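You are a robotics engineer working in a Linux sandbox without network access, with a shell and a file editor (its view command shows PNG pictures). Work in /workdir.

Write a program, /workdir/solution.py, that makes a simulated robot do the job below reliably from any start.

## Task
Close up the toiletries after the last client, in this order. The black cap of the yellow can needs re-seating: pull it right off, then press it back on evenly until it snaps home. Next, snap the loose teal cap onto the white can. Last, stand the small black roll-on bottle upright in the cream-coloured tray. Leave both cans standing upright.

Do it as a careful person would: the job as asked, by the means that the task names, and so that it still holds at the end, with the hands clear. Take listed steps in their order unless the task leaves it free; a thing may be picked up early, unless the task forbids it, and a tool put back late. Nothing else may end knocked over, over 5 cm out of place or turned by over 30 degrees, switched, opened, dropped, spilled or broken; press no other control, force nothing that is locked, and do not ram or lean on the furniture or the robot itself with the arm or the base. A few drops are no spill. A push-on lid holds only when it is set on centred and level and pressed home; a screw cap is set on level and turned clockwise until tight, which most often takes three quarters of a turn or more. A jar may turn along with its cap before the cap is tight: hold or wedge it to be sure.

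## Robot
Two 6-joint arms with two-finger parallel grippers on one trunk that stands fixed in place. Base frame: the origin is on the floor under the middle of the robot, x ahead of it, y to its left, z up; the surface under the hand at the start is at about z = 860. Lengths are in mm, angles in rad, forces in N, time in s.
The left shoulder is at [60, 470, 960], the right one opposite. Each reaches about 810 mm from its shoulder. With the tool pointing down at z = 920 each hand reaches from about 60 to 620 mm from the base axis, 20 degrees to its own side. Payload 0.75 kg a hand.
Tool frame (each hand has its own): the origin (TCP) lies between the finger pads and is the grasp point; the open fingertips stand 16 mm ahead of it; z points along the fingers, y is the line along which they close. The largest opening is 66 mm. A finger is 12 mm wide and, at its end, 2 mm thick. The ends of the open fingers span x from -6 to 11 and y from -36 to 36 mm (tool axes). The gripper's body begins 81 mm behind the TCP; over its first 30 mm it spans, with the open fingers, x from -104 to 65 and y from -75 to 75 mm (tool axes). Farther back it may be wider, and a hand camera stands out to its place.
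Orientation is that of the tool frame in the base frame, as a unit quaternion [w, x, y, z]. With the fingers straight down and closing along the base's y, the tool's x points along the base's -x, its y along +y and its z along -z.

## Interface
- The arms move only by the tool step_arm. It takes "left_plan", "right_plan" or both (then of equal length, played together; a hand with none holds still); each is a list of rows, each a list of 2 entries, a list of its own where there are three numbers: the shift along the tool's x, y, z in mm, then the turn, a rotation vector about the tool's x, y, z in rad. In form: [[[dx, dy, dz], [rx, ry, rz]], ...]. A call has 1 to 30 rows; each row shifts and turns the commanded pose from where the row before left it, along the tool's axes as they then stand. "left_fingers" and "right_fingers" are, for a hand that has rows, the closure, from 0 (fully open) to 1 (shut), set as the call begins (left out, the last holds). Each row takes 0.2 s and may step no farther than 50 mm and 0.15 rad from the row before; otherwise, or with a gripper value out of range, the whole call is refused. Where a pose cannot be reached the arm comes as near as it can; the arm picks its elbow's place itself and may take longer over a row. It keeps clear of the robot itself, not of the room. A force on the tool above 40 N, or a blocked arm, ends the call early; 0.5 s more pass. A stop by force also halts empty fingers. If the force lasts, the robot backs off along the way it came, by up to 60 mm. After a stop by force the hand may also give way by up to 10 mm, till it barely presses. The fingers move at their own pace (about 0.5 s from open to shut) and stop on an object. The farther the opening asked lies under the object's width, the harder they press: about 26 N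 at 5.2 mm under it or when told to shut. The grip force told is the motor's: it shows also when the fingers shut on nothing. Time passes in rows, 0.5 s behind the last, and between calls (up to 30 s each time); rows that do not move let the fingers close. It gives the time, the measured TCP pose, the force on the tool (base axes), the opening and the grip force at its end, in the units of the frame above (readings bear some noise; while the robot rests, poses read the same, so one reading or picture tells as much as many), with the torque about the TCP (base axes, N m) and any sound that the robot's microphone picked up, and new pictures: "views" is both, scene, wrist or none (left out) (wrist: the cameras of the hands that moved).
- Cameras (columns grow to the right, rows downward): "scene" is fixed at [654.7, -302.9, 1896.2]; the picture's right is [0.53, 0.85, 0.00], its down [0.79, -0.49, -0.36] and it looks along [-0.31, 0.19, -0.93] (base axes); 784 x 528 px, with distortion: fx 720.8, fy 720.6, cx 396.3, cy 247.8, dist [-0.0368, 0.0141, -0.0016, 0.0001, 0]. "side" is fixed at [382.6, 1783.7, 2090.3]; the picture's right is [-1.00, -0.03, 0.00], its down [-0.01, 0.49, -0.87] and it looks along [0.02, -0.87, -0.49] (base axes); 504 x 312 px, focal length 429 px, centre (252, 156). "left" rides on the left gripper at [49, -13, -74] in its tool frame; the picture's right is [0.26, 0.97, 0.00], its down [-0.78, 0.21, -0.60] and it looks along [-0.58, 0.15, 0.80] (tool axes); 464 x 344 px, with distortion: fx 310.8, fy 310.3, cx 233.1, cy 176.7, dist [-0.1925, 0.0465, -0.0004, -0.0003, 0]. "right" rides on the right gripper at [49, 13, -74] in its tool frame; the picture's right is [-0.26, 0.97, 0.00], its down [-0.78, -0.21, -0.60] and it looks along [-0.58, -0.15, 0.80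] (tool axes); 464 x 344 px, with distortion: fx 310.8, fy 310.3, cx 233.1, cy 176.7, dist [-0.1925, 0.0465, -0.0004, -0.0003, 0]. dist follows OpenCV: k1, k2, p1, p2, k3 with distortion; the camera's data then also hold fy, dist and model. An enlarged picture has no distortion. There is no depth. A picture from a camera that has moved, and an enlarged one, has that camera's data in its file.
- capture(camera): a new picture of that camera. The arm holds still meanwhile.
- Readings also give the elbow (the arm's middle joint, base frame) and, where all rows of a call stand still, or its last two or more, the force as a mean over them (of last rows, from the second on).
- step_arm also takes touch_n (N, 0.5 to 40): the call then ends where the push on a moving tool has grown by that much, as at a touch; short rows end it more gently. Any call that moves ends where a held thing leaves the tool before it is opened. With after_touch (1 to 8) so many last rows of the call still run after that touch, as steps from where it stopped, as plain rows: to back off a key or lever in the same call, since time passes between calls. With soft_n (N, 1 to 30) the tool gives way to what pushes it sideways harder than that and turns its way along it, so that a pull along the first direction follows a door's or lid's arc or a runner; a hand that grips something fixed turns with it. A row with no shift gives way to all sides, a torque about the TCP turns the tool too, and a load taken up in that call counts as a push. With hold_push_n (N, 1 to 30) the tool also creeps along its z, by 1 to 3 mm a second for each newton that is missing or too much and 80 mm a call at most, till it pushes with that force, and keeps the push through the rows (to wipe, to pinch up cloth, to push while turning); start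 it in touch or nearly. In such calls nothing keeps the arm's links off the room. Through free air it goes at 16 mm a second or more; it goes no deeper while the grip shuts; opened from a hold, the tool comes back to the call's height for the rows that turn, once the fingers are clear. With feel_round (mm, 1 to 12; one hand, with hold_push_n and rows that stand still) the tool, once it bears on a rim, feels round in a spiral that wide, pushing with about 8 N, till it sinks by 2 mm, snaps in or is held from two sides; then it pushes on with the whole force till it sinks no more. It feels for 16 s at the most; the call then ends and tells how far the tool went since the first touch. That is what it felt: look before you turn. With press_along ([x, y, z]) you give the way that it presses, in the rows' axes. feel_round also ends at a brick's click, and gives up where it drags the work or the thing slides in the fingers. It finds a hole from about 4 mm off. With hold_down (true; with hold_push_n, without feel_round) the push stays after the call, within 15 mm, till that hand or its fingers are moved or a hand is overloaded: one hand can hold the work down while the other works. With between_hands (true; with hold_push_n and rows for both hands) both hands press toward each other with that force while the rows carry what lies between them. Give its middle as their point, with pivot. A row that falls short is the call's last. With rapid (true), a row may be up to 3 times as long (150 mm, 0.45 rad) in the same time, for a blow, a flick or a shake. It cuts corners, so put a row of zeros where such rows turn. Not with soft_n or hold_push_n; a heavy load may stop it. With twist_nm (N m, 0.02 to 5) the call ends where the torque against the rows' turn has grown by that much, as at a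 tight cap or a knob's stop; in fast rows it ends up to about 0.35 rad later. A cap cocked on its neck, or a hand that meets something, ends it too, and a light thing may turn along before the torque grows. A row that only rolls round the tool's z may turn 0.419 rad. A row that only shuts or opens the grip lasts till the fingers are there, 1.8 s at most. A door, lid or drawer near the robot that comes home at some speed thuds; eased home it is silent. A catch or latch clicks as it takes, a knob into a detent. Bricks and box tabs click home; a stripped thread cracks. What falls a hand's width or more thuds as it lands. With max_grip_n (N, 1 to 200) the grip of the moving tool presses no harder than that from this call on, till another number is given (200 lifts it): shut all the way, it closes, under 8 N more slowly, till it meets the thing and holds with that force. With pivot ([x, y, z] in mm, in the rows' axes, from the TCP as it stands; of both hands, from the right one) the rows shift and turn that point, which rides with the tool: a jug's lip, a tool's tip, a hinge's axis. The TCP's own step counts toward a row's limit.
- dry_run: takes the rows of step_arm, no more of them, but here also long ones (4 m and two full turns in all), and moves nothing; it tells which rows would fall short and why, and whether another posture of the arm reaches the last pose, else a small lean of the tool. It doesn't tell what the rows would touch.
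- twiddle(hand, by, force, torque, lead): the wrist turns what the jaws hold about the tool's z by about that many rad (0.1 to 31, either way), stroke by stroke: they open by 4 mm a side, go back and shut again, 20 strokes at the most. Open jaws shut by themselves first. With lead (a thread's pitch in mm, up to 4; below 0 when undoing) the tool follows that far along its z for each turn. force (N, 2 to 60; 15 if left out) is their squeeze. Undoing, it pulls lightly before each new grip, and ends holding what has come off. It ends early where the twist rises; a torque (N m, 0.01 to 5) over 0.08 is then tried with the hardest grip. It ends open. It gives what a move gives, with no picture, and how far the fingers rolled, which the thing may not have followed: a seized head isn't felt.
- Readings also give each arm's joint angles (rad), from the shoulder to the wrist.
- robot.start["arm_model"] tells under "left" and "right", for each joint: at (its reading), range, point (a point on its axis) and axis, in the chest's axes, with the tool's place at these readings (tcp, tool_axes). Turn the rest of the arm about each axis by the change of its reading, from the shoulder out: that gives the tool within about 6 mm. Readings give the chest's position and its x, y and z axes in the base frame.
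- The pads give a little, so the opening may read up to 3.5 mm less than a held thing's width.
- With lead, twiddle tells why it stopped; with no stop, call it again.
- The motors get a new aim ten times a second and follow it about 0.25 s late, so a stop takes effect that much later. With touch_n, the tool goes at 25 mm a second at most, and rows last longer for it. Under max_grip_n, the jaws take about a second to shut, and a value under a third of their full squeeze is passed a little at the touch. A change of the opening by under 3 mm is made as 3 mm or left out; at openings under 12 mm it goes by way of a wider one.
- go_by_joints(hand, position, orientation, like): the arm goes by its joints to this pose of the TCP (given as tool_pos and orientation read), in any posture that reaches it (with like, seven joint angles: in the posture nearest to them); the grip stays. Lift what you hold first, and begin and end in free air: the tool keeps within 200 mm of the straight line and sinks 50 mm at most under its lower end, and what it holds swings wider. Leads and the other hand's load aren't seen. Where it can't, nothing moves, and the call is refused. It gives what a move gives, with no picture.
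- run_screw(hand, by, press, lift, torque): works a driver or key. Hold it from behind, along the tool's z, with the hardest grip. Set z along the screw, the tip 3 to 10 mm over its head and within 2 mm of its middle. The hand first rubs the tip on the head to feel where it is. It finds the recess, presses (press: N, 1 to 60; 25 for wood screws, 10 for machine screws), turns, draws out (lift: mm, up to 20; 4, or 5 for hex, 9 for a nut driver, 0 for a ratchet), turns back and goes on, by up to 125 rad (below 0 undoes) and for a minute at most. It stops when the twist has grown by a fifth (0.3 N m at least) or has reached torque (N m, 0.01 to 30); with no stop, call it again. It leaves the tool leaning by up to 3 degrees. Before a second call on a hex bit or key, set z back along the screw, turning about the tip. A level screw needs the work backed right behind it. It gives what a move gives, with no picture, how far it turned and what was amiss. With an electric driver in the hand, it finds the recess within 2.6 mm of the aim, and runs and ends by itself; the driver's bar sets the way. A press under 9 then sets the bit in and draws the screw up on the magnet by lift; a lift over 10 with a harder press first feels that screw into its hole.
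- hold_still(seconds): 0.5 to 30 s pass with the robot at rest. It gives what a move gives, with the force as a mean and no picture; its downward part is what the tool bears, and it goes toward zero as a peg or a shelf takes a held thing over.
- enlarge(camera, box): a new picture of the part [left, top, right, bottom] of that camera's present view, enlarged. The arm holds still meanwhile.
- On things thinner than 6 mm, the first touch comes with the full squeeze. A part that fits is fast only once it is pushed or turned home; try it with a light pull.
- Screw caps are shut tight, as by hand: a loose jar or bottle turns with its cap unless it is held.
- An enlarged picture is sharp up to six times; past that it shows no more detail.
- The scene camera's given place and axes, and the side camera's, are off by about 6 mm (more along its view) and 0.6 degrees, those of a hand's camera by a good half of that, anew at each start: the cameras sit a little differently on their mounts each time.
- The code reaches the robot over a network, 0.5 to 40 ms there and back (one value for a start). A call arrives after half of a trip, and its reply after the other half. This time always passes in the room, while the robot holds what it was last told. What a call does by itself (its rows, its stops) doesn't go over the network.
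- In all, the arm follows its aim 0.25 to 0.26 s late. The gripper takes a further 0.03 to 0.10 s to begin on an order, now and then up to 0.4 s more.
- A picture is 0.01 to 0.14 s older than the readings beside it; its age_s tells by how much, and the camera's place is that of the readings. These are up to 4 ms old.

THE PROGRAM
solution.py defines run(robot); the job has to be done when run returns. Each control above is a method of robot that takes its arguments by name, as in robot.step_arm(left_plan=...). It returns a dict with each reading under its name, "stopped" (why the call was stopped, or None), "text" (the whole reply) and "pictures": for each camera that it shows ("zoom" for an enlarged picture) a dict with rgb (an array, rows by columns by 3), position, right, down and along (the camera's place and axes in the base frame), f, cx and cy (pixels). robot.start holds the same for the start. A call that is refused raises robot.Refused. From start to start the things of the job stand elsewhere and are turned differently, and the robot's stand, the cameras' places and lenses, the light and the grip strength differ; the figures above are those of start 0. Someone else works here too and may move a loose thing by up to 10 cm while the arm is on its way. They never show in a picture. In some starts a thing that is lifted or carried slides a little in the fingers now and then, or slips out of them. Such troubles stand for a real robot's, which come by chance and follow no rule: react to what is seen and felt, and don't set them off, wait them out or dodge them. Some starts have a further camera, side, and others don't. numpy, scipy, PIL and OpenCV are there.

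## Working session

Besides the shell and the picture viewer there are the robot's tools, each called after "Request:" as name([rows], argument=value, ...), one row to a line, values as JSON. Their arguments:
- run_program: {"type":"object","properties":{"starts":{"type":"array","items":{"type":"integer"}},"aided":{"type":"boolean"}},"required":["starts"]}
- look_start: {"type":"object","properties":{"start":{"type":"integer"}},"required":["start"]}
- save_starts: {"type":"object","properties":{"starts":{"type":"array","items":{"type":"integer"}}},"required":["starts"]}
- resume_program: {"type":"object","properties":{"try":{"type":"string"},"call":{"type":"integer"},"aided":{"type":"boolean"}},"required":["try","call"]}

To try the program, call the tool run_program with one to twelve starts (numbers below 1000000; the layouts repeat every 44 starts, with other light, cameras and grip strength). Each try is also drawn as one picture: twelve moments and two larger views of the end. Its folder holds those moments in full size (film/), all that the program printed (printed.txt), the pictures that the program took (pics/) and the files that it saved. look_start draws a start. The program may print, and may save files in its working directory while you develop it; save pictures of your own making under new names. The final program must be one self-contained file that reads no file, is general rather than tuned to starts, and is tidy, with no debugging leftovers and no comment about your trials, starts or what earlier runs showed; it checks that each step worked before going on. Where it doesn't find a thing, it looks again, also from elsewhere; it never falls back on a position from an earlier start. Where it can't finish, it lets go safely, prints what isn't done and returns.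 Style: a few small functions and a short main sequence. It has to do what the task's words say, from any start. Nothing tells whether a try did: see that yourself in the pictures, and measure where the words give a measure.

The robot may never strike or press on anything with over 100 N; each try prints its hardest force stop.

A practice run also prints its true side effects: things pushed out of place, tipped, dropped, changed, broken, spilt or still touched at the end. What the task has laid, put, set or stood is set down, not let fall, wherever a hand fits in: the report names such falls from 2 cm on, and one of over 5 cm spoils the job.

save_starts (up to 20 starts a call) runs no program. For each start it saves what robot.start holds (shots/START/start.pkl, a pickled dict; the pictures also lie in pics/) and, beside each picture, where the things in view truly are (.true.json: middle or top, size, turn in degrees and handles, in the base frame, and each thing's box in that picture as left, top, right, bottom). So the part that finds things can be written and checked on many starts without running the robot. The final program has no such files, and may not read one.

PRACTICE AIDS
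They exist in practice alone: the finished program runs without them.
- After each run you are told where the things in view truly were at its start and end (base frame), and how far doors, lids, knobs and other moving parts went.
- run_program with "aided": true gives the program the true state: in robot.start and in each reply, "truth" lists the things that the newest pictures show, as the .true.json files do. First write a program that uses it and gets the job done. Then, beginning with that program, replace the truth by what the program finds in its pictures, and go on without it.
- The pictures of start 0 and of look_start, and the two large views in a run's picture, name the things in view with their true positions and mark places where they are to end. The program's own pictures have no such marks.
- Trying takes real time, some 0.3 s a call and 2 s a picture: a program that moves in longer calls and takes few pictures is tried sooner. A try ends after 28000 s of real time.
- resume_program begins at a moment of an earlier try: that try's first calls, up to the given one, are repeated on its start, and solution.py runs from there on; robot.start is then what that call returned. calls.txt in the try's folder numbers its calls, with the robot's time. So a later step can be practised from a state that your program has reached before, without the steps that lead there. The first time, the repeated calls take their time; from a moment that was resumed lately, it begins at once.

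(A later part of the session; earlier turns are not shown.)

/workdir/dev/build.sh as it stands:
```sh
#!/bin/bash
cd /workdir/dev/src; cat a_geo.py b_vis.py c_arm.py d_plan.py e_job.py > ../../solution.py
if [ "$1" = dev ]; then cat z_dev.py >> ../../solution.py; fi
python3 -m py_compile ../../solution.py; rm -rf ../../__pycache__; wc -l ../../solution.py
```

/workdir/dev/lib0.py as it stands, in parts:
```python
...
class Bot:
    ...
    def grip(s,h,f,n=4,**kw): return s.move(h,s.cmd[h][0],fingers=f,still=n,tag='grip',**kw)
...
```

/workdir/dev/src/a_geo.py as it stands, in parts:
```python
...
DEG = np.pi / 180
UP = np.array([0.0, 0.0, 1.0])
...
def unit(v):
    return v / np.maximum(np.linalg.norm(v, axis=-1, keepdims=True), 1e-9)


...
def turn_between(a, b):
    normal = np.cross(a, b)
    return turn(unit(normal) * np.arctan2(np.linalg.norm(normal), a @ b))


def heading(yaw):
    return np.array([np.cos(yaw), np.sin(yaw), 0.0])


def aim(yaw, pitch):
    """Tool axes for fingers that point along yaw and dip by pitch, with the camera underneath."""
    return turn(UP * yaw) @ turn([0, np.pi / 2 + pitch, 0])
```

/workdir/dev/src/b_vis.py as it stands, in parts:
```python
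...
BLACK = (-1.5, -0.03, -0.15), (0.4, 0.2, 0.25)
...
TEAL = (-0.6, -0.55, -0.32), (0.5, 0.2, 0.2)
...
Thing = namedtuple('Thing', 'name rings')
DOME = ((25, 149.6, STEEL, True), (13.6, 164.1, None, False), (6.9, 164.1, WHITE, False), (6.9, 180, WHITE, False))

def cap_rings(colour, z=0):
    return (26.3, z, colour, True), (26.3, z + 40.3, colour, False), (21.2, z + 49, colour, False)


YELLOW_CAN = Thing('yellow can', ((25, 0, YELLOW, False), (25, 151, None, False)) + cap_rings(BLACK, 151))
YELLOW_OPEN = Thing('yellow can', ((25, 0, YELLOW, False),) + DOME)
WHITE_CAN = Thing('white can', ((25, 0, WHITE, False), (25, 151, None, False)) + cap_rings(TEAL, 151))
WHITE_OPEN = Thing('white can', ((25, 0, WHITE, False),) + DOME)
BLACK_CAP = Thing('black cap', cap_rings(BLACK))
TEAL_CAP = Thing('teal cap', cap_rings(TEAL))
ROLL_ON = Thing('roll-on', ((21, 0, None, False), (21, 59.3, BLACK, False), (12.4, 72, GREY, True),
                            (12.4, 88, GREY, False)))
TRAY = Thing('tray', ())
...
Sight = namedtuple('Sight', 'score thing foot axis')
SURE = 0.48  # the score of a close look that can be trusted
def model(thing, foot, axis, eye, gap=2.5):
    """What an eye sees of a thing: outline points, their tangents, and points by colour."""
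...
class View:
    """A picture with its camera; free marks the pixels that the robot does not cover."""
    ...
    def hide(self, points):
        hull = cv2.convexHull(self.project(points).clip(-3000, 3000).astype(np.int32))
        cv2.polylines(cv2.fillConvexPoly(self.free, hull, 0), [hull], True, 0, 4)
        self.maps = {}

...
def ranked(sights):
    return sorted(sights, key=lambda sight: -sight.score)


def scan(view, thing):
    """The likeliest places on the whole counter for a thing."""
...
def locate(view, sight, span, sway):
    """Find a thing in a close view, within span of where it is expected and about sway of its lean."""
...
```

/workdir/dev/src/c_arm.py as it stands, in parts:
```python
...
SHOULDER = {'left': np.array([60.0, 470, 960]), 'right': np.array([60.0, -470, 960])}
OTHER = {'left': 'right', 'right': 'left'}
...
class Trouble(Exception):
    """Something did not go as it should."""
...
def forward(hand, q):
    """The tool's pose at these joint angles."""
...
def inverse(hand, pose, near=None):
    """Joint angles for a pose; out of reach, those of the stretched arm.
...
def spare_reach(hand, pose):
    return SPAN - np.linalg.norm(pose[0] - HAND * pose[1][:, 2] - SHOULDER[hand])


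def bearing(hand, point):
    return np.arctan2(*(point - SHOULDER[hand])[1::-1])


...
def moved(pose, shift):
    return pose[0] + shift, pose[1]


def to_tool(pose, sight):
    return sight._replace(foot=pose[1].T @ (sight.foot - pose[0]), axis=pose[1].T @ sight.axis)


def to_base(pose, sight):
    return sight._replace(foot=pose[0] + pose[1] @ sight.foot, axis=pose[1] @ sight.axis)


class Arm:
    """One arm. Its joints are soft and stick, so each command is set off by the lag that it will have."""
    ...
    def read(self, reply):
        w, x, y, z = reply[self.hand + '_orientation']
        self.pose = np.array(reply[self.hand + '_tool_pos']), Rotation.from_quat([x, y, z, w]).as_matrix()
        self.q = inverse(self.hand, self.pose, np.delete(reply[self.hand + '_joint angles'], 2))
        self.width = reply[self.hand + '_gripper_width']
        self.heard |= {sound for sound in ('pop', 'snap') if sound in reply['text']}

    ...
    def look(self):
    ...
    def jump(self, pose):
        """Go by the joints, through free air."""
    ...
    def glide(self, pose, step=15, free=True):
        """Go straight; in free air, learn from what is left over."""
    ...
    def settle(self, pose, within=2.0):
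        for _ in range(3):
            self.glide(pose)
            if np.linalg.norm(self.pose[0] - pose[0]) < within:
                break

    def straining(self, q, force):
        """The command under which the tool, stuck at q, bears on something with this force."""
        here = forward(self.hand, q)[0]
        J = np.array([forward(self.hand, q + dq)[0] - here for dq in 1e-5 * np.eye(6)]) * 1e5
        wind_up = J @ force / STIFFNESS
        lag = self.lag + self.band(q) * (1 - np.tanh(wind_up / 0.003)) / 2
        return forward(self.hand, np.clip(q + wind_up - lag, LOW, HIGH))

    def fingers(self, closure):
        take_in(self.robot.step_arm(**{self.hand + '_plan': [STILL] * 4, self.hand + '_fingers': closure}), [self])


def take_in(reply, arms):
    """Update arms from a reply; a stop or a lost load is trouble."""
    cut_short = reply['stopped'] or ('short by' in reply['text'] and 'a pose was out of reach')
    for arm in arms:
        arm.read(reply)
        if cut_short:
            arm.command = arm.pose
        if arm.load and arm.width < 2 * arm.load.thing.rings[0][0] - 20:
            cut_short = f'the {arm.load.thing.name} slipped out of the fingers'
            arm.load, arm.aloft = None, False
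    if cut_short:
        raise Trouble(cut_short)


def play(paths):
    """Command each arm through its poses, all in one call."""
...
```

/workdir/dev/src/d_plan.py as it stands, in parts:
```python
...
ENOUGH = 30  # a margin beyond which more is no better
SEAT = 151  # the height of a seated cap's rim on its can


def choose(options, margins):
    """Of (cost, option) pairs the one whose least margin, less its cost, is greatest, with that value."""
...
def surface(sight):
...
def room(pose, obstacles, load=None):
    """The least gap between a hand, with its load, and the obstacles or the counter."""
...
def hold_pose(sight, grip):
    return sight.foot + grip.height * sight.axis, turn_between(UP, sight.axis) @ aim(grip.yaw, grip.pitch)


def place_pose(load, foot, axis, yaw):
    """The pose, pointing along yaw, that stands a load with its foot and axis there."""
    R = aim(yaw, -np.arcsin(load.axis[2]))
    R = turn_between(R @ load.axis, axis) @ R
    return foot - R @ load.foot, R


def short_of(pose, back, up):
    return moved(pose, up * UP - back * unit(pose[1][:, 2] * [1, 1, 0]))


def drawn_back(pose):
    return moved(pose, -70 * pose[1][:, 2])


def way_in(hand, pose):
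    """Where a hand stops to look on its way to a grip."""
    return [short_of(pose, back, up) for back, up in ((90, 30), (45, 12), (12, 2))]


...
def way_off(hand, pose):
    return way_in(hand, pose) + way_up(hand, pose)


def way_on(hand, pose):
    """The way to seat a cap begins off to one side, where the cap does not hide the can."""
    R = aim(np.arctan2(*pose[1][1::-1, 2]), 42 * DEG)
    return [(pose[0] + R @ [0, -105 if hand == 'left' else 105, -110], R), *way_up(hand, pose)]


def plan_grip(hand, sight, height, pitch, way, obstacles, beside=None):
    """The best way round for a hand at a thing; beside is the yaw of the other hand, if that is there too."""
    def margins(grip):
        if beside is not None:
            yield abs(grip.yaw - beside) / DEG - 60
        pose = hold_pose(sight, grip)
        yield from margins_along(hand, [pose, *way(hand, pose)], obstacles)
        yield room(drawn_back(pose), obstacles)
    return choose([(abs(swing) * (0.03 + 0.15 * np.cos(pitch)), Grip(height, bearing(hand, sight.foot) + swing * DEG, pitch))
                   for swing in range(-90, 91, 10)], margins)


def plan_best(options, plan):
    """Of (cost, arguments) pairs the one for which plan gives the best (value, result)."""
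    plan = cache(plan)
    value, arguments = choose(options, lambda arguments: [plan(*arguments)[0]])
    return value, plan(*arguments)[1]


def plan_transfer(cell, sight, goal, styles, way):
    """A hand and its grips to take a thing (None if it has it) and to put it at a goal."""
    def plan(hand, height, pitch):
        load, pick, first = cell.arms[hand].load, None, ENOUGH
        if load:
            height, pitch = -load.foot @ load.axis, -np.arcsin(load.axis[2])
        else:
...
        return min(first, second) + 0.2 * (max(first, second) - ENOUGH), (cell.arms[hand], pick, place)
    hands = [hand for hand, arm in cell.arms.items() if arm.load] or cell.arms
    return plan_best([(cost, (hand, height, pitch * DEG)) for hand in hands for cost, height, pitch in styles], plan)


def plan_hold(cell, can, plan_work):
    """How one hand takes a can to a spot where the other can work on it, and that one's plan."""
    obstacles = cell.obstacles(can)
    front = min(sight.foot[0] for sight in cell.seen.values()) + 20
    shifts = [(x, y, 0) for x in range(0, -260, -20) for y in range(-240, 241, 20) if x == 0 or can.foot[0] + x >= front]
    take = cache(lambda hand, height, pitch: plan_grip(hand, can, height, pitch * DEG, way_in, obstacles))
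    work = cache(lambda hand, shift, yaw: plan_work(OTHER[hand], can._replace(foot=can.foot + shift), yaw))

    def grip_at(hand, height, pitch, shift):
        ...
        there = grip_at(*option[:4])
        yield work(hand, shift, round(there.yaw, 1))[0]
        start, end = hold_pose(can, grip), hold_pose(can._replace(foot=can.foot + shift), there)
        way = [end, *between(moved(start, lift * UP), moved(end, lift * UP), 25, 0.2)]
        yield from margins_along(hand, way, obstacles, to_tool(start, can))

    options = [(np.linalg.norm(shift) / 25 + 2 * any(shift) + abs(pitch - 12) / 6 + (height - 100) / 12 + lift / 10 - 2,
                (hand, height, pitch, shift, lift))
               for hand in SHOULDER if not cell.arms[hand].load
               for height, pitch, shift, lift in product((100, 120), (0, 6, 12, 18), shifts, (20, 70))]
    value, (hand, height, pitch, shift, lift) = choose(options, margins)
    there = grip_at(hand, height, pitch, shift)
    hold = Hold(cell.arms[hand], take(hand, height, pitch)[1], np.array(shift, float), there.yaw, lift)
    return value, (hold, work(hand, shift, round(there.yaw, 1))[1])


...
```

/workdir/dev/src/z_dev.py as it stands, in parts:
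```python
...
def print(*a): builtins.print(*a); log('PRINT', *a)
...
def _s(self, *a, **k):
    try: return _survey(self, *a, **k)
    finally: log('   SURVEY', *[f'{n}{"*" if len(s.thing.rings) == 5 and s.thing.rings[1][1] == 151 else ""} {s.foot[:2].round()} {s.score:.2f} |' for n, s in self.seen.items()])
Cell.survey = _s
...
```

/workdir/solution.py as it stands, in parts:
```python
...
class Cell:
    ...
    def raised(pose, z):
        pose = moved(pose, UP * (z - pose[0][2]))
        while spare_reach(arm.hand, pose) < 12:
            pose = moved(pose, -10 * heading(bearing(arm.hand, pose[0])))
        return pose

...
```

```bash
cd /workdir/dev/src && python3 - <<'E'
p='b_vis.py'; s=open(p).read()
s=s.replace('''    return (26.3, z, colour, True), (26.3, z + 40.3, colour, False), (21.2, z + 49, colour, False)
''','''    return (26, z, colour, True), (26, z + 39.7, colour, False), (20.9, z + 47.5, colour, False)
''')
s=s.replace("(25, 151, None, False)) + cap_rings(BLACK, 151))","(25, 149.6, None, True)) + cap_rings(BLACK, SEAT))")
s=s.replace("(25, 151, None, False)) + cap_rings(TEAL, 151))","(25, 149.6, None, True)) + cap_rings(TEAL, SEAT))")
s=s.replace("DOME = (","SEAT = 151.8  # the height of a seated cap's rim on its can\nDOME = (")
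open(p,'w').write(s)

p='d_plan.py'; s=open(p).read()
s=s.replace("SEAT = 151  # the height of a seated cap's rim on its can\n","")
s=s.replace("    return moved(pose, up * UP - back * unit(pose[1][:, 2] * [1, 1, 0]))","    return moved(pose, up * UP - back * heading(yaw_of(pose)))")
s=s.replace('''def place_pose(load, foot, axis, yaw):
    """The pose, pointing along yaw, that stands a load with its foot and axis there."""
    R = aim(yaw, -np.arcsin(load.axis[2]))
    R = turn_between(R @ load.axis, axis) @ R
    return foot - R @ load.foot, R
''','''def place_pose(load, goal, yaw):
    """The pose, pointing along yaw, that puts a load's foot and axis where the goal's are."""
    R = aim(yaw, np.arctan2(-load.axis[2], -load.axis[0]))
    R = turn_between(R @ load.axis, goal.axis) @ R
    return goal.foot - R @ load.foot, R


def yaw_of(pose):
    return np.arctan2(-pose[1][0, 1], pose[1][1, 1])
''')
a=s.index('def way_on'); b=s.index('def plan_grip')
s=s[:a]+'''def way_on(hand, pose):
    """The way to seat a cap begins off to one side, where the cap does not hide the can."""
    R = aim(yaw_of(pose), 44 * DEG)
    return [(pose[0] + R @ [0, -110 if hand == 'left' else 110, -115], R), *way_off(hand, pose)]


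'''+s[b:]
a=s.index('def plan_transfer'); b=s.index('def plan_hold')
s=s[:a]+'''def plan_transfer(cell, sight, goal, styles, way):
    """A hand and its grips to take a thing and to put it at a goal."""
    def plan(hand, height, pitch):
        first, pick = plan_grip(hand, sight, height, pitch, way_in, cell.obstacles(sight))
        second, place = plan_grip(hand, goal, height, pitch, way, cell.obstacles(sight, goal))
        return min(first, second) + 0.2 * (max(first, second) - ENOUGH), (cell.arms[hand], pick, place)
    return plan_best([(cost, (hand, height, pitch * DEG)) for hand in SHOULDER for cost, height, pitch in styles], plan)


'''+s[b:]
s=s.replace("               for hand in SHOULDER if not cell.arms[hand].load\n               for height, pitch, shift, lift in product((100, 120)","               for hand, height, pitch, shift, lift in product(SHOULDER, (100, 120)")
open(p,'w').write(s)

p='c_arm.py'; s=open(p).read()
s=s.replace('''def to_tool(pose, sight):''','''def raised(sight, height):
    return sight._replace(foot=sight.foot + height * sight.axis)


def to_tool(pose, sight):''')
a=s.index("        if arm.load and arm.width <"); b=s.index("    if cut_short:\n        raise")
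s=s[:a]+'''        if arm.load and (arm.width < 2 * arm.load.thing.rings[0][0] - 12 or 'left the tool' in reply['text']):
            cut_short, arm.load = f'the {arm.load.thing.name} slipped in the fingers', None
'''+s[b:]
open(p,'w').write(s)
E
cat > e_job.py <<'E'


# ---------------------------------------------------------------- the work cell

class Cell:
    """The arms, where each thing was last seen, and which caps have snapped home."""

    def __init__(self, robot):
        self.robot = robot
        self.arms = {hand: Arm(robot, hand) for hand in SHOULDER}
        self.seen, self.snapped = {}, set()

    def obstacles(self, *but):
        names = [sight.thing.name for sight in but if sight]
        return np.vstack([[[0, 0, 0]], *(surface(sight) for name, sight in self.seen.items() if name not in names)])

    def admit(self, sights):
        for sight in ranked(sights):
            if sight.score > 0.27 and sight.thing.name not in self.seen and all(
                    np.linalg.norm(sight.foot - other.foot) > 35 or TRAY in (sight.thing, other.thing)
                    for other in self.seen.values()):
                self.seen[sight.thing.name] = sight

    def survey(self):
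        """Find all things of the job that stand on the counter."""
        view, self.seen = View(self.robot.capture(camera='scene')['pictures']['scene']), {}
        self.admit(sight for thing in (TRAY, YELLOW_CAN, YELLOW_OPEN, WHITE_CAN, WHITE_OPEN, ROLL_ON) for sight in scan(view, thing))
        for can, cap in ((YELLOW_OPEN, BLACK_CAP), (WHITE_OPEN, TEAL_CAP)):
            if any(sight.thing is can for sight in self.seen.values()):
                self.admit(scan(view, cap))

    def need(self, thing):
        if thing.name not in self.seen:
            raise Trouble(f'the {thing.name} is not to be seen')
        return self.seen[thing.name]


def travel(cell, arm, goal):
    """Go through free air, only as high as need be."""
    def at_height(pose, z):
        pose = moved(pose, UP * (z - pose[0][2]))
        while spare_reach(arm.hand, pose) < 12:
            pose = moved(pose, -10 * heading(bearing(arm.hand, pose[0])))
        return pose

    def margins(z):
        for q in np.linspace(*(inverse(arm.hand, at_height(pose, z)) for pose in (arm.pose, goal)), 12):
            yield room(forward(arm.hand, q), obstacles, arm.load) - 8
    obstacles = cell.obstacles(arm.load)
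    z = choose([(lift / 20, max(arm.pose[0][2], goal[0][2]) + lift) for lift in range(0, 200, 30)], margins)[1]
    for pose in (at_height(arm.pose, z), at_height(goal, z)):
        if min(np.linalg.norm(pose[0] - end[0]) for end in (arm.pose, goal)) > 20:
            arm.jump(pose)
    arm.jump(goal)


def park(cell, arm):
    """Fold an arm in over the robot's base, out of the scene camera's way."""
    yaw = bearing(arm.hand, SHOULDER[OTHER[arm.hand]])
    pose = SHOULDER[arm.hand] + 250 * heading(yaw) + 190 * UP, aim(yaw, np.pi / 2)
    if np.linalg.norm(arm.pose[0] - pose[0]) > 50:
        travel(cell, arm, pose)


def spot(view, sight, span, sway):
    seen = locate(view, sight, span, sway)
    if seen.score < SURE:
        raise Trouble(f'the {sight.thing.name} is not where it was')
    return seen


def close_in(cell, arm, sight, grip):
    """Bring the open hand up to a thing by its camera; gives the thing's place as this arm reckons it."""
    travel(cell, arm, way_in(arm.hand, hold_pose(sight, grip))[0])
    sight, arm.engaged = spot(arm.look(), sight, 45, 0.06), True
    for stop, span, sway in ((1, 12, 0.01), (2, 7, 0.003)):
        arm.glide(way_in(arm.hand, hold_pose(sight, grip))[stop])
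        sight = spot(arm.look(), sight, span, sway)
    return sight


def take(cell, arm, sight, grip):
    sight = close_in(cell, arm, sight, grip)
    arm.settle(hold_pose(sight, grip))
    arm.fingers(1)
    if abs(arm.width - 2 * sight.thing.rings[0][0]) > 8:
        raise Trouble(f'the fingers missed the {sight.thing.name}')
    arm.load = to_tool(arm.pose, sight)
    check_load(arm)
    arm.origin = to_base(arm.pose, arm.load), grip.yaw
    return arm.origin[0]


def check_load(arm):
    """See how the load lies in the fingers now; gives the view with the load blanked out."""
    view, load = arm.look(), to_base(arm.pose, arm.load)
    seen = locate(view, load, 4, 0.02)
    if seen.score < 0.58:
        seen = ranked([seen, locate(view, load, 28, 0.06)])[0]
    if seen.score > SURE:
        arm.load = to_tool(arm.pose, seen)
    view.hide(model(*to_base(arm.pose, arm.load)[1:], view.eye)[0])
    return view


def lift(arm, height):
    """Raise the load by height: a little at first, and on only as it is seen to come along."""
    z = to_base(arm.pose, arm.load).foot[2]
    arm.aloft = True
    for _ in range(4):
        arm.glide(moved(arm.pose, 18 * UP))
        check_load(arm)
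        risen = to_base(arm.pose, arm.load).foot[2] - z
        if risen > 12:
            break
    if height - risen > 8:
        arm.glide(moved(arm.pose, (height - risen) * UP))


def touch_down(arm, pose, depths=(10, 20, 30)):
    """Lower the hand to a pose, and on until something bears its load."""
    arm.glide(moved(pose, 8 * UP), free=False)
    for depth in depths:
        arm.glide(moved(pose, -depth * UP), step=5, free=False)
        if arm.pose[0][2] > pose[0][2] - depth + 5:
            break
    arm.aloft = False
    relax(arm)


def set_down(arm, goal, yaw):
    check_load(arm)
    touch_down(arm, place_pose(arm.load, goal, yaw))


def relax(arm):
    play({arm: [arm.straining(arm.q, 0 * UP)]})


def release(arm):
    relax(arm)
    arm.load = None
    arm.fingers(0)
    arm.engaged = False
    arm.glide(drawn_back(arm.pose))


def shift_can(arm, goal, yaw, height):
    """Carry the held can, low and upright, to stand at a goal."""
    lift(arm, height)
    arm.glide(place_pose(arm.load, raised(goal, height), yaw), free=False)
    set_down(arm, goal, yaw)


def pull_off(arm, holder):
    """Pull ever harder, while the holder bears down as hard, and lift the cap well clear."""
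    start, q, held = arm.pose, arm.q, holder.q
    arm.heard.clear()
    for force in range(3, 37, 3):
        play({arm: [arm.straining(q, force * UP)] * 2, holder: [holder.straining(held, -(force + 3) * UP)] * 2})
        if 'pop' in arm.heard or arm.pose[0][2] > start[0][2] + 15:
            break
    else:
        raise Trouble('the cap does not come off')
    arm.aloft = True
    play({holder: [holder.straining(held, -4 * UP)]})
    arm.glide(moved(start, 60 * UP))


def press(arm, home):
    """Push the cap down ever harder; tells whether it snapped before it went astray."""
    arm.heard.clear()
    arm.glide(home, step=5, free=False)
    q, start = inverse(arm.hand, home, arm.q), arm.pose[0]
    for force in range(3, 34, 3):
        if 'snap' in arm.heard or np.linalg.norm(arm.pose[0] - start) > 5 + force / 8:
            break
        play({arm: [arm.straining(q, -force * UP)] * 2})
    relax(arm)
    return 'snap' in arm.heard


def seat(arm, can, yaw):
    """Bring the held cap down on a can by the hand's camera, and press until it snaps."""
    def pose(up):
        return place_pose(arm.load, raised(can, SEAT + up), yaw)
    for _ in range(3):
        check_load(arm)
        arm.glide(pose(40))
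        for up in (17, 8):
            arm.settle(pose(up), 2.5)
            seen = locate(check_load(arm), can, 6, 0.002)
            can = seen if seen.score > SURE else can
        if press(arm, pose(0)):
            arm.aloft = False
            return
        arm.glide(moved(arm.pose, 35 * UP))
    raise Trouble('the cap does not snap home')


def clear(cell):
    """Put down what the hands hold, and get them out of the way."""
    for arm in sorted(cell.arms.values(), key=lambda arm: -arm.pose[0][2]):
        if arm.aloft and arm.load:
            sight, yaw = arm.origin
            if arm.load.thing in (YELLOW_CAN, WHITE_CAN, WHITE_OPEN):
                shift_can(arm, sight, yaw, 20)
            else:
                travel(cell, arm, place_pose(arm.load, raised(sight, 50), yaw))
                set_down(arm, sight, yaw)
        elif arm.aloft and arm.width > 10:
            touch_down(arm, moved(arm.pose, -8 * UP), range(0, 100, 10))
        arm.aloft = False
        if arm.engaged:
            release(arm)
        park(cell, arm)


# ---------------------------------------------------------------- the job

# Ways to hold a thing, as (cost, height, pitch in degrees).
CAP_STYLES = [(abs(pitch - 42) / 5 + (height - 25), height, pitch) for height in (25, 28) for pitch in (30, 34, 38, 42, 48, 54)]
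BOTTLE_STYLES = [(abs(pitch - 65) / 8, 38, pitch) for pitch in range(40, 91, 10)]


def reseat(cell, can, bare, cap):
    """One hand holds the can while the other pulls its cap off and presses it on again."""
    def plan_work(hand, can, beside):
        return plan_best([(cost, (pitch * DEG,)) for cost, height, pitch in CAP_STYLES if height == 25],
                         lambda pitch: plan_grip(hand, raised(can, SEAT), 24, pitch, way_off, cell.obstacles(can), beside))
    value, (hold, grip) = plan_hold(cell, can, plan_work)
    holder, arm = hold.arm, cell.arms[OTHER[hold.arm.hand]]
    home = take(cell, holder, can, hold.grip)
    if hold.shift.any():
        shift_can(holder, home._replace(foot=home.foot + hold.shift), hold.yaw, hold.lift)
    cell.seen[can.thing.name] = there = can._replace(foot=can.foot + hold.shift)
    seen = take(cell, arm, there, grip._replace(height=SEAT + grip.height))
    arm.origin = raised(seen, SEAT)._replace(thing=cap), grip.yaw
    arm.load = to_tool(arm.pose, arm.origin[0])
    pull_off(arm, holder)
    seat(arm, seen._replace(thing=bare), grip.yaw)
    cell.snapped.add(cap)
    release(arm)
    park(cell, arm)
    if hold.shift.any():
        shift_can(holder, home, hold.grip.yaw, hold.lift)
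    cell.seen[can.thing.name] = can


def fit(cell, can, cap):
    """Put a loose cap on a can. The hand first visits the can, since the cap will hide it."""
    value, (arm, pick, place) = plan_transfer(cell, cap, raised(can, SEAT), CAP_STYLES, way_on)
    can = close_in(cell, arm, can, place._replace(height=SEAT + place.height))
    arm.glide(drawn_back(arm.pose))
    arm.engaged = False
    take(cell, arm, cap, pick)
    lift(arm, 40)
    above = hold_pose(raised(can, SEAT), place)
    travel(cell, arm, way_on(arm.hand, above)[0])
    if np.linalg.norm(raised(spot(check_load(arm), can, 20, 0.02), SEAT).foot - raised(can, SEAT).foot) > 25:
        raise Trouble(f'the {can.thing.name} is not where it was')
    arm.glide(moved(above, 75 * UP))
    seat(arm, can, place.yaw)
    cell.snapped.add(cap.thing)


def close_can(cell, closed, bare, cap):
    can = cell.need(closed)
    if can.thing is bare:
        fit(cell, can, cell.need(cap))
    elif cap not in cell.snapped:
        reseat(cell, can, bare, cap)
    else:
        return True


def stow_roll_on(cell):
    bottle, tray = cell.need(ROLL_ON), cell.need(TRAY)
    offset = bottle.foot - tray.foot
    if abs(offset @ tray.axis) < 65 and abs(offset @ np.cross(UP, tray.axis)) < 80:
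        return True
    goal = Sight(1, ROLL_ON, tray.foot + 4 * UP, UP)
    value, (arm, pick, place) = plan_transfer(cell, bottle, goal, BOTTLE_STYLES, way_up)
    seen = take(cell, arm, bottle, pick)
    goal = seen._replace(foot=goal.foot + seen.foot - bottle.foot)
    lift(arm, 70)
    travel(cell, arm, place_pose(arm.load, raised(goal, 70), place.yaw))
    set_down(arm, goal, place.yaw)


STEPS = (('re-seating the black cap', lambda cell: close_can(cell, YELLOW_CAN, YELLOW_OPEN, BLACK_CAP)),
         ('capping the white can', lambda cell: close_can(cell, WHITE_CAN, WHITE_OPEN, TEAL_CAP)),
         ('standing the roll-on in the tray', stow_roll_on))


def run(robot):
    cell, troubles = Cell(robot), 0
    for _ in range(7):
        try:
            clear(cell)
            cell.survey()
            if all(step(cell) for _, step in STEPS):
                return print('done')
        except Trouble as trouble:
            print(trouble)
E
sed -i 's/s.thing.rings\[1\]\[1\] == 151/s.thing.rings[-1][1] > 190/' z_dev.py
cd /workdir; dev/build.sh dev
```

```text
1039 ../../solution.py
```

Request:
run_program(starts=[2,8,19,0,1,4,5,6], aided=true)

```text
start 2: the program ran to its end; ended at 155 s after 129 calls; force stops 0; side effects: none; picture: runs/016_start2/film.png
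truly, at the start (base frame, mm): mousse can middle [511.0, -78.0, 950.0], turned 68.0 degrees; dry shampoo can middle [506.0, 45.0, 950.0], turned 116.0 degrees; roll on bottle middle [262.0, -512.0, 904.0], turned -151.0 degrees; sorting tray top [496.0, -322.0, 864.0], turned -178.0 degrees; mousse cap middle [511.0, -78.0, 1035.0], turned 68.0 degrees; sorting tray middle [496.0, -322.0, 882.0], turned -178.0 degrees; pumice stone middle [580.0, 590.0, 872.0], turned -75.0 degrees; teal gel nail stand middle [580.0, 350.0, 873.0], turned -90.0 degrees; dry shampoo cap middle [390.0, 130.0, 884.0], turned -90.0 degrees; red gel nail stand middle [630.0, 450.0, 873.0], turned -90.0 degrees
truly, at the end (base frame, mm): mousse can middle [514.0, -83.0, 950.0], turned 68.0 degrees; dry shampoo can middle [505.0, 45.0, 950.0], turned 116.0 degrees; roll on bottle middle [503.0, -330.0, 908.0], turned -101.0 degrees; sorting tray top [496.0, -322.0, 864.0], turned -178.0 degrees
truly, parts that move: battery charger switch turns from 0 (shut) to 20 (open) degrees: 0 at the start, 0 to 0 on the way, 0 at the end; wax warmer dial turns from 0 (shut) to 240 (open) degrees: 0 at the start, 0 to 0 on the way, 0 at the end; lipstick drawer slides from 0 (shut) to 400 (open) mm: 0 at the start, 0 to 0 on the way, 0 at the end; water flosser switch turns from 0 (shut) to 20 (open) degrees: -0 at the start, -0 to -0 on the way, -0 at the end
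done

start 8: the program ran to its end; ended at 138 s after 119 calls; force stops 0; side effects: none; picture: runs/016_start8/film.png
truly, at the start (base frame, mm): mousse can middle [418.0, -55.0, 950.0], turned 1.0 degrees; dry shampoo can middle [464.0, 66.0, 950.0], turned 111.0 degrees; roll on bottle middle [319.0, -400.0, 904.0], turned -126.0 degrees; sorting tray top [497.0, -287.0, 864.0], turned 43.0 degrees; mousse cap middle [418.0, -55.0, 1035.0], turned 1.0 degrees; dry shampoo cap middle [390.0, 130.0, 884.0], turned -90.0 degrees; sorting tray middle [497.0, -287.0, 882.0], turned 43.0 degrees; wax tin middle [620.0, 150.0, 895.0], turned -90.0 degrees; rechargeable battery middle [630.0, -12.0, 885.0], turned -90.0 degrees; rechargeable battery middle [630.0, -76.0, 885.0], turned -90.0 degrees
truly, at the end (base frame, mm): mousse can middle [416.0, -54.0, 950.0], turned 0.0 degrees; dry shampoo can middle [464.0, 65.0, 950.0], turned 111.0 degrees; roll on bottle middle [503.0, -289.0, 908.0], turned -125.0 degrees; sorting tray top [497.0, -287.0, 864.0], turned 43.0 degrees; mousse cap middle [416.0, -54.0, 1035.0], turned 1.0 degrees; dry shampoo cap middle [464.0, 65.0, 1035.0], turned -69.0 degrees
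truly, parts that move: battery charger switch turns from 0 (shut) to 20 (open) degrees: 0 at the start, 0 to 0 on the way, 0 at the end; wax warmer dial turns from 0 (shut) to 240 (open) degrees: 0 at the start, 0 to 0 on the way, 0 at the end; lipstick drawer slides from 0 (shut) to 400 (open) mm: 0 at the start, 0 to 0 on the way, 0 at the end; water flosser switch turns from 0 (shut) to 20 (open) degrees: -0 at the start, -0 to -0 on the way, -0 at the end
done

start 19: the program ran to its end; ended at 145 s after 121 calls; force stops 0; side effects: none; picture: runs/016_start19/film.png
truly, at the start (base frame, mm): mousse can middle [454.0, -71.0, 950.0], turned -123.0 degrees; dry shampoo can middle [486.0, 84.0, 950.0], turned -149.0 degrees; roll on bottle middle [313.0, -418.0, 904.0], turned 89.0 degrees; sorting tray top [388.0, -241.0, 864.0], turned -96.0 degrees; bath sponge middle [400.0, -450.0, 876.0]; mousse cap middle [454.0, -71.0, 1035.0], turned -123.0 degrees; sorting tray middle [388.0, -241.0, 882.0], turned -96.0 degrees; dry shampoo cap middle [390.0, 230.0, 884.0], turned -90.0 degrees; glass cloth middle [652.0, -482.0, 863.0], its own corners [[534.0, -376.0, 863.0], [544.0, -593.0, 863.0], [763.0, -584.0, 863.0], [754.0, -367.0, 863.0]], 100% lying open; rechargeable battery middle [630.0, 88.0, 885.0], turned -90.0 degrees; rechargeable battery middle [630.0, 24.0, 885.0], turned -90.0 degrees
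truly, at the end (base frame, mm): mousse can middle [455.0, -70.0, 950.0], turned -121.0 degrees; dry shampoo can middle [485.0, 84.0, 950.0], turned -149.0 degrees; roll on bottle middle [392.0, -237.0, 908.0], turned 133.0 degrees; sorting tray top [388.0, -241.0, 864.0], turned -96.0 degrees; sorting tray middle [388.0, -241.0, 882.0], turned -96.0 degrees; mousse cap middle [455.0, -70.0, 1035.0], turned -118.0 degrees; dry shampoo cap middle [485.0, 84.0, 1035.0], turned -73.0 degrees
truly, parts that move: battery charger switch turns from 0 (shut) to 20 (open) degrees: 0 at the start, 0 to 0 on the way, 0 at the end; wax warmer dial turns from 0 (shut) to 240 (open) degrees: 0 at the start, 0 to 0 on the way, 0 at the end; charger contact spring slides from 0 (shut) to 5 (open) mm: -0 at the start, -0 to -0 on the way, -0 at the end; lipstick drawer slides from 0 (shut) to 400 (open) mm: 0 at the start, 0 to 0 on the way, 0 at the end; water flosser switch turns from 0 (shut) to 20 (open) degrees: -0 at the start, -0 to -0 on the way, -0 at the end
done

start 0: the program ran to its end; ended at 224 s after 159 calls; force stops 1, the hardest at 40 N; side effects: none; picture: runs/016_start0/film.png
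truly, at the start (base frame, mm): mousse can middle [574.0, -105.0, 950.0], turned 141.0 degrees; dry shampoo can middle [540.0, 73.0, 950.0], turned -65.0 degrees; roll on bottle middle [465.0, -360.0, 904.0], turned 82.0 degrees; sorting tray top [395.0, -156.0, 864.0], turned 103.0 degrees; bath sponge middle [400.0, -450.0, 876.0]; dry shampoo cap middle [390.0, 230.0, 884.0], turned -90.0 degrees; sorting tray middle [395.0, -156.0, 882.0], turned 103.0 degrees; mousse cap middle [574.0, -105.0, 1035.0], turned 141.0 degrees; glass cloth middle [652.0, -482.0, 863.0], its own corners [[534.0, -376.0, 863.0], [544.0, -593.0, 863.0], [763.0, -584.0, 863.0], [754.0, -367.0, 863.0]], 100% lying open; rechargeable battery middle [630.0, 88.0, 885.0], turned -90.0 degrees
truly, at the end (base frame, mm): mousse can middle [593.0, -103.0, 950.0], turned 141.0 degrees; dry shampoo can middle [537.0, 72.0, 950.0], turned -67.0 degrees; roll on bottle middle [408.0, -160.0, 908.0], turned 138.0 degrees; sorting tray top [395.0, -156.0, 864.0], turned 103.0 degrees; sorting tray middle [395.0, -156.0, 882.0], turned 103.0 degrees
truly, parts that move: battery charger switch turns from 0 (shut) to 20 (open) degrees: 0 at the start, 0 to 0 on the way, 0 at the end; charger contact spring slides from 0 (shut) to 5 (open) mm: -0 at the start, -0 to -0 on the way, -0 at the end; water flosser switch turns from 0 (shut) to 20 (open) degrees: -0 at the start, -0 to -0 on the way, -0 at the end; wax warmer dial turns from 0 (shut) to 240 (open) degrees: 0 at the start, 0 to 0 on the way, 0 at the end
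stopped in row 2 (left hand): the force on the tool passed its limit at 40 N (the readings are from after the stop); the commanded pose is now the measured one
done

start 1: the program ran to its end; ended at 51 s after 28 calls; force stops 7, the hardest at 40 N; side effects: mousse is still touched; mousse does not stay where it was left; picture: runs/016_start1/film.png
truly, at the start (base frame, mm): mousse can middle [563.0, -109.0, 950.0], turned 6.0 degrees; dry shampoo can middle [412.0, 149.0, 950.0], turned -72.0 degrees; roll on bottle middle [361.0, -334.0, 904.0], turned -107.0 degrees; sorting tray top [346.0, -145.0, 864.0], turned 47.0 degrees; bath sponge middle [400.0, -450.0, 876.0]; dry shampoo cap middle [390.0, 230.0, 884.0], turned -90.0 degrees; sorting tray middle [346.0, -145.0, 882.0], turned 47.0 degrees; mousse cap middle [563.0, -109.0, 1035.0], turned 6.0 degrees; glass cloth middle [652.0, -482.0, 863.0], its own corners [[534.0, -376.0, 863.0], [544.0, -593.0, 863.0], [763.0, -584.0, 863.0], [754.0, -367.0, 863.0]], 100% lying open; rechargeable battery middle [630.0, 88.0, 885.0], turned -90.0 degrees
truly, at the end (base frame, mm): mousse can middle [562.0, -103.0, 970.0], turned 7.0 degrees; dry shampoo can middle [412.0, 149.0, 950.0], turned -72.0 degrees; roll on bottle middle [361.0, -334.0, 904.0], turned -107.0 degrees; sorting tray top [346.0, -145.0, 864.0], turned 47.0 degrees; mousse cap middle [569.0, -110.0, 1055.0], turned 7.0 degrees; electric toothbrush middle [700.0, -130.0, 971.0], turned -90.0 degrees; rechargeable battery middle [630.0, 24.0, 885.0], turned -90.0 degrees; rechargeable battery middle [650.0, 56.0, 885.0], turned -90.0 degrees; rechargeable battery middle [630.0, 88.0, 885.0], turned -90.0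 degrees; sorting tray middle [346.0, -145.0, 882.0], turned 47.0 degrees; rechargeable battery middle [650.0, 120.0, 885.0], turned -90.0 degrees; battery charger switch middle [782.0, 6.0, 880.0], turned to 0.0 degrees (shut 0.0, open 20.0); toothbrush charger middle [850.0, -130.0, 878.0], turned -90.0 degrees; battery charger middle [822.0, 40.0, 874.0], turned -90.0 degrees; water flosser switch middle [780.0, -330.0, 889.0], turned to -0.0 degrees (shut 0.0, open 20.0); water flosser middle [840.0, -316.0, 960.0], turned -90.0 degrees
truly, parts that move: battery charger switch turns from 0 (shut) to 20 (open) degrees: 0 at the start, 0 to 0 on the way, 0 at the end; wax warmer dial turns from 0 (shut) to 240 (open) degrees: 0 at the start, 0 to 0 on the way, 0 at the end; water flosser switch turns from 0 (shut) to 20 (open) degrees: -0 at the start, -0 to -0 on the way, -0 at the end
stopped in row 2 (left hand): the force on the tool passed its limit at 40 N (the readings are from after the stop); the commanded pose is now the measured one
stopped in row 3 (left hand): the force on the tool passed its limit at 40 N (the readings are from after the stop); the commanded pose is now the measured one
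stopped in row 3 (left hand): the force on the tool passed its limit at 40 N (the readings are from after the stop); the commanded pose is now the measured one
stopped in row 3 (left hand): the force on the tool passed its limit at 40 N (the readings are from after the stop); the commanded pose is now the measured one
stopped in row 2 (left hand): the force on the tool passed its limit at 40 N (the readings are from after the stop); the commanded pose is now the measured one
stopped in row 3 (left hand): the force on the tool passed its limit at 40 N (the readings are from after the stop); the commanded pose is now the measured one
stopped in row 3 (left hand): the force on the tool passed its limit at 40 N (the readings are from after the stop); the commanded pose is now the measured one

start 4: the program ran to its end; ended at 138 s after 119 calls; force stops 0; side effects: none; picture: runs/016_start4/film.png
truly, at the start (base frame, mm): mousse can middle [476.0, 21.0, 950.0], turned 56.0 degrees; dry shampoo can middle [575.0, 84.0, 950.0], turned 6.0 degrees; roll on bottle middle [351.0, -544.0, 904.0], turned 45.0 degrees; sorting tray top [384.0, -277.0, 864.0], turned -103.0 degrees; mousse cap middle [476.0, 21.0, 1035.0], turned 56.0 degrees; sorting tray middle [384.0, -277.0, 882.0], turned -103.0 degrees; dry shampoo cap middle [440.0, 180.0, 884.0], turned -90.0 degrees; bath sponge middle [450.0, -500.0, 876.0]
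truly, at the end (base frame, mm): mousse can middle [476.0, 21.0, 950.0], turned 54.0 degrees; dry shampoo can middle [572.0, 87.0, 950.0], turned 6.0 degrees; roll on bottle middle [390.0, -280.0, 908.0], turned 101.0 degrees; sorting tray top [384.0, -277.0, 864.0], turned -103.0 degrees; sorting tray middle [384.0, -277.0, 882.0], turned -103.0 degrees
truly, parts that move: battery charger switch turns from 0 (shut) to 20 (open) degrees: 0 at the start, 0 to 0 on the way, 0 at the end; wax warmer dial turns from 0 (shut) to 240 (open) degrees: 0 at the start, 0 to 0 on the way, 0 at the end; lipstick drawer slides from 0 (shut) to 400 (open) mm: 0 at the start, 0 to 0 on the way, 0 at the end
done

start 5: the program ran to its end; ended at 167 s after 134 calls; force stops 0; side effects: none; picture: runs/016_start5/film.png
truly, at the start (base frame, mm): mousse can middle [592.0, -96.0, 950.0], turned -179.0 degrees; dry shampoo can middle [592.0, 98.0, 950.0], turned 9.0 degrees; roll on bottle middle [386.0, -344.0, 904.0], turned -73.0 degrees; sorting tray top [554.0, -265.0, 864.0], turned -41.0 degrees; mousse cap middle [592.0, -96.0, 1035.0], turned -179.0 degrees; sorting tray middle [554.0, -265.0, 882.0], turned -41.0 degrees; dry shampoo cap middle [440.0, 180.0, 884.0], turned -90.0 degrees; bath sponge middle [450.0, -500.0, 876.0]; teal gel nail stand middle [630.0, 400.0, 873.0], turned -90.0 degrees
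truly, at the end (base frame, mm): mousse can middle [588.0, -97.0, 950.0], turned 172.0 degrees; dry shampoo can middle [592.0, 98.0, 950.0], turned 10.0 degrees; roll on bottle middle [566.0, -260.0, 908.0], turned -100.0 degrees; sorting tray top [554.0, -265.0, 864.0], turned -41.0 degrees
truly, parts that move: battery charger switch turns from 0 (shut) to 20 (open) degrees: 0 at the start, 0 to 0 on the way, 0 at the end; water flosser switch turns from 0 (shut) to 20 (open) degrees: -0 at the start, -0 to -0 on the way, -0 at the end; wax warmer dial turns from 0 (shut) to 240 (open) degrees: 0 at the start, 0 to 0 on the way, 0 at the end; charger contact spring slides from 0 (shut) to 5 (open) mm: -0 at the start, -0 to -0 on the way, -0 at the end
done

start 6: the program ran to its end; ended at 217 s after 167 calls; force stops 0; side effects: none; picture: runs/016_start6/film.png
truly, at the start (base frame, mm): mousse can middle [553.0, -1.0, 950.0], turned 48.0 degrees; dry shampoo can middle [603.0, 177.0, 950.0], turned 1.0 degrees; roll on bottle middle [483.0, -300.0, 904.0], turned -24.0 degrees; sorting tray top [461.0, -163.0, 864.0], turned 88.0 degrees; bath sponge middle [500.0, -450.0, 876.0]; mousse cap middle [553.0, -1.0, 1035.0], turned 48.0 degrees; dry shampoo cap middle [490.0, 230.0, 884.0], turned -90.0 degrees; sorting tray middle [461.0, -163.0, 882.0], turned 88.0 degrees
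truly, at the end (base frame, mm): mousse can middle [555.0, 0.0, 950.0], turned 49.0 degrees; dry shampoo can middle [603.0, 176.0, 950.0], turned 1.0 degrees; roll on bottle middle [472.0, -162.0, 908.0], turned -62.0 degrees; sorting tray top [461.0, -163.0, 864.0], turned 88.0 degrees
truly, parts that move: wax warmer dial turns from 0 (shut) to 240 (open) degrees: 0 at the start, 0 to 0 on the way, 0 at the end; battery charger switch turns from 0 (shut) to 20 (open) degrees: 0 at the start, 0 to 0 on the way, 0 at the end; charger contact spring slides from 0 (shut) to 5 (open) mm: -0 at the start, -0 to -0 on the way, -0 at the end; water flosser switch turns from 0 (shut) to 20 (open) degrees: -0 at the start, -0 to -0 on the way, -0 at the end
the roll-on slipped in the fingers
the roll-on is not where it was
the roll-on is not where it was
done
```

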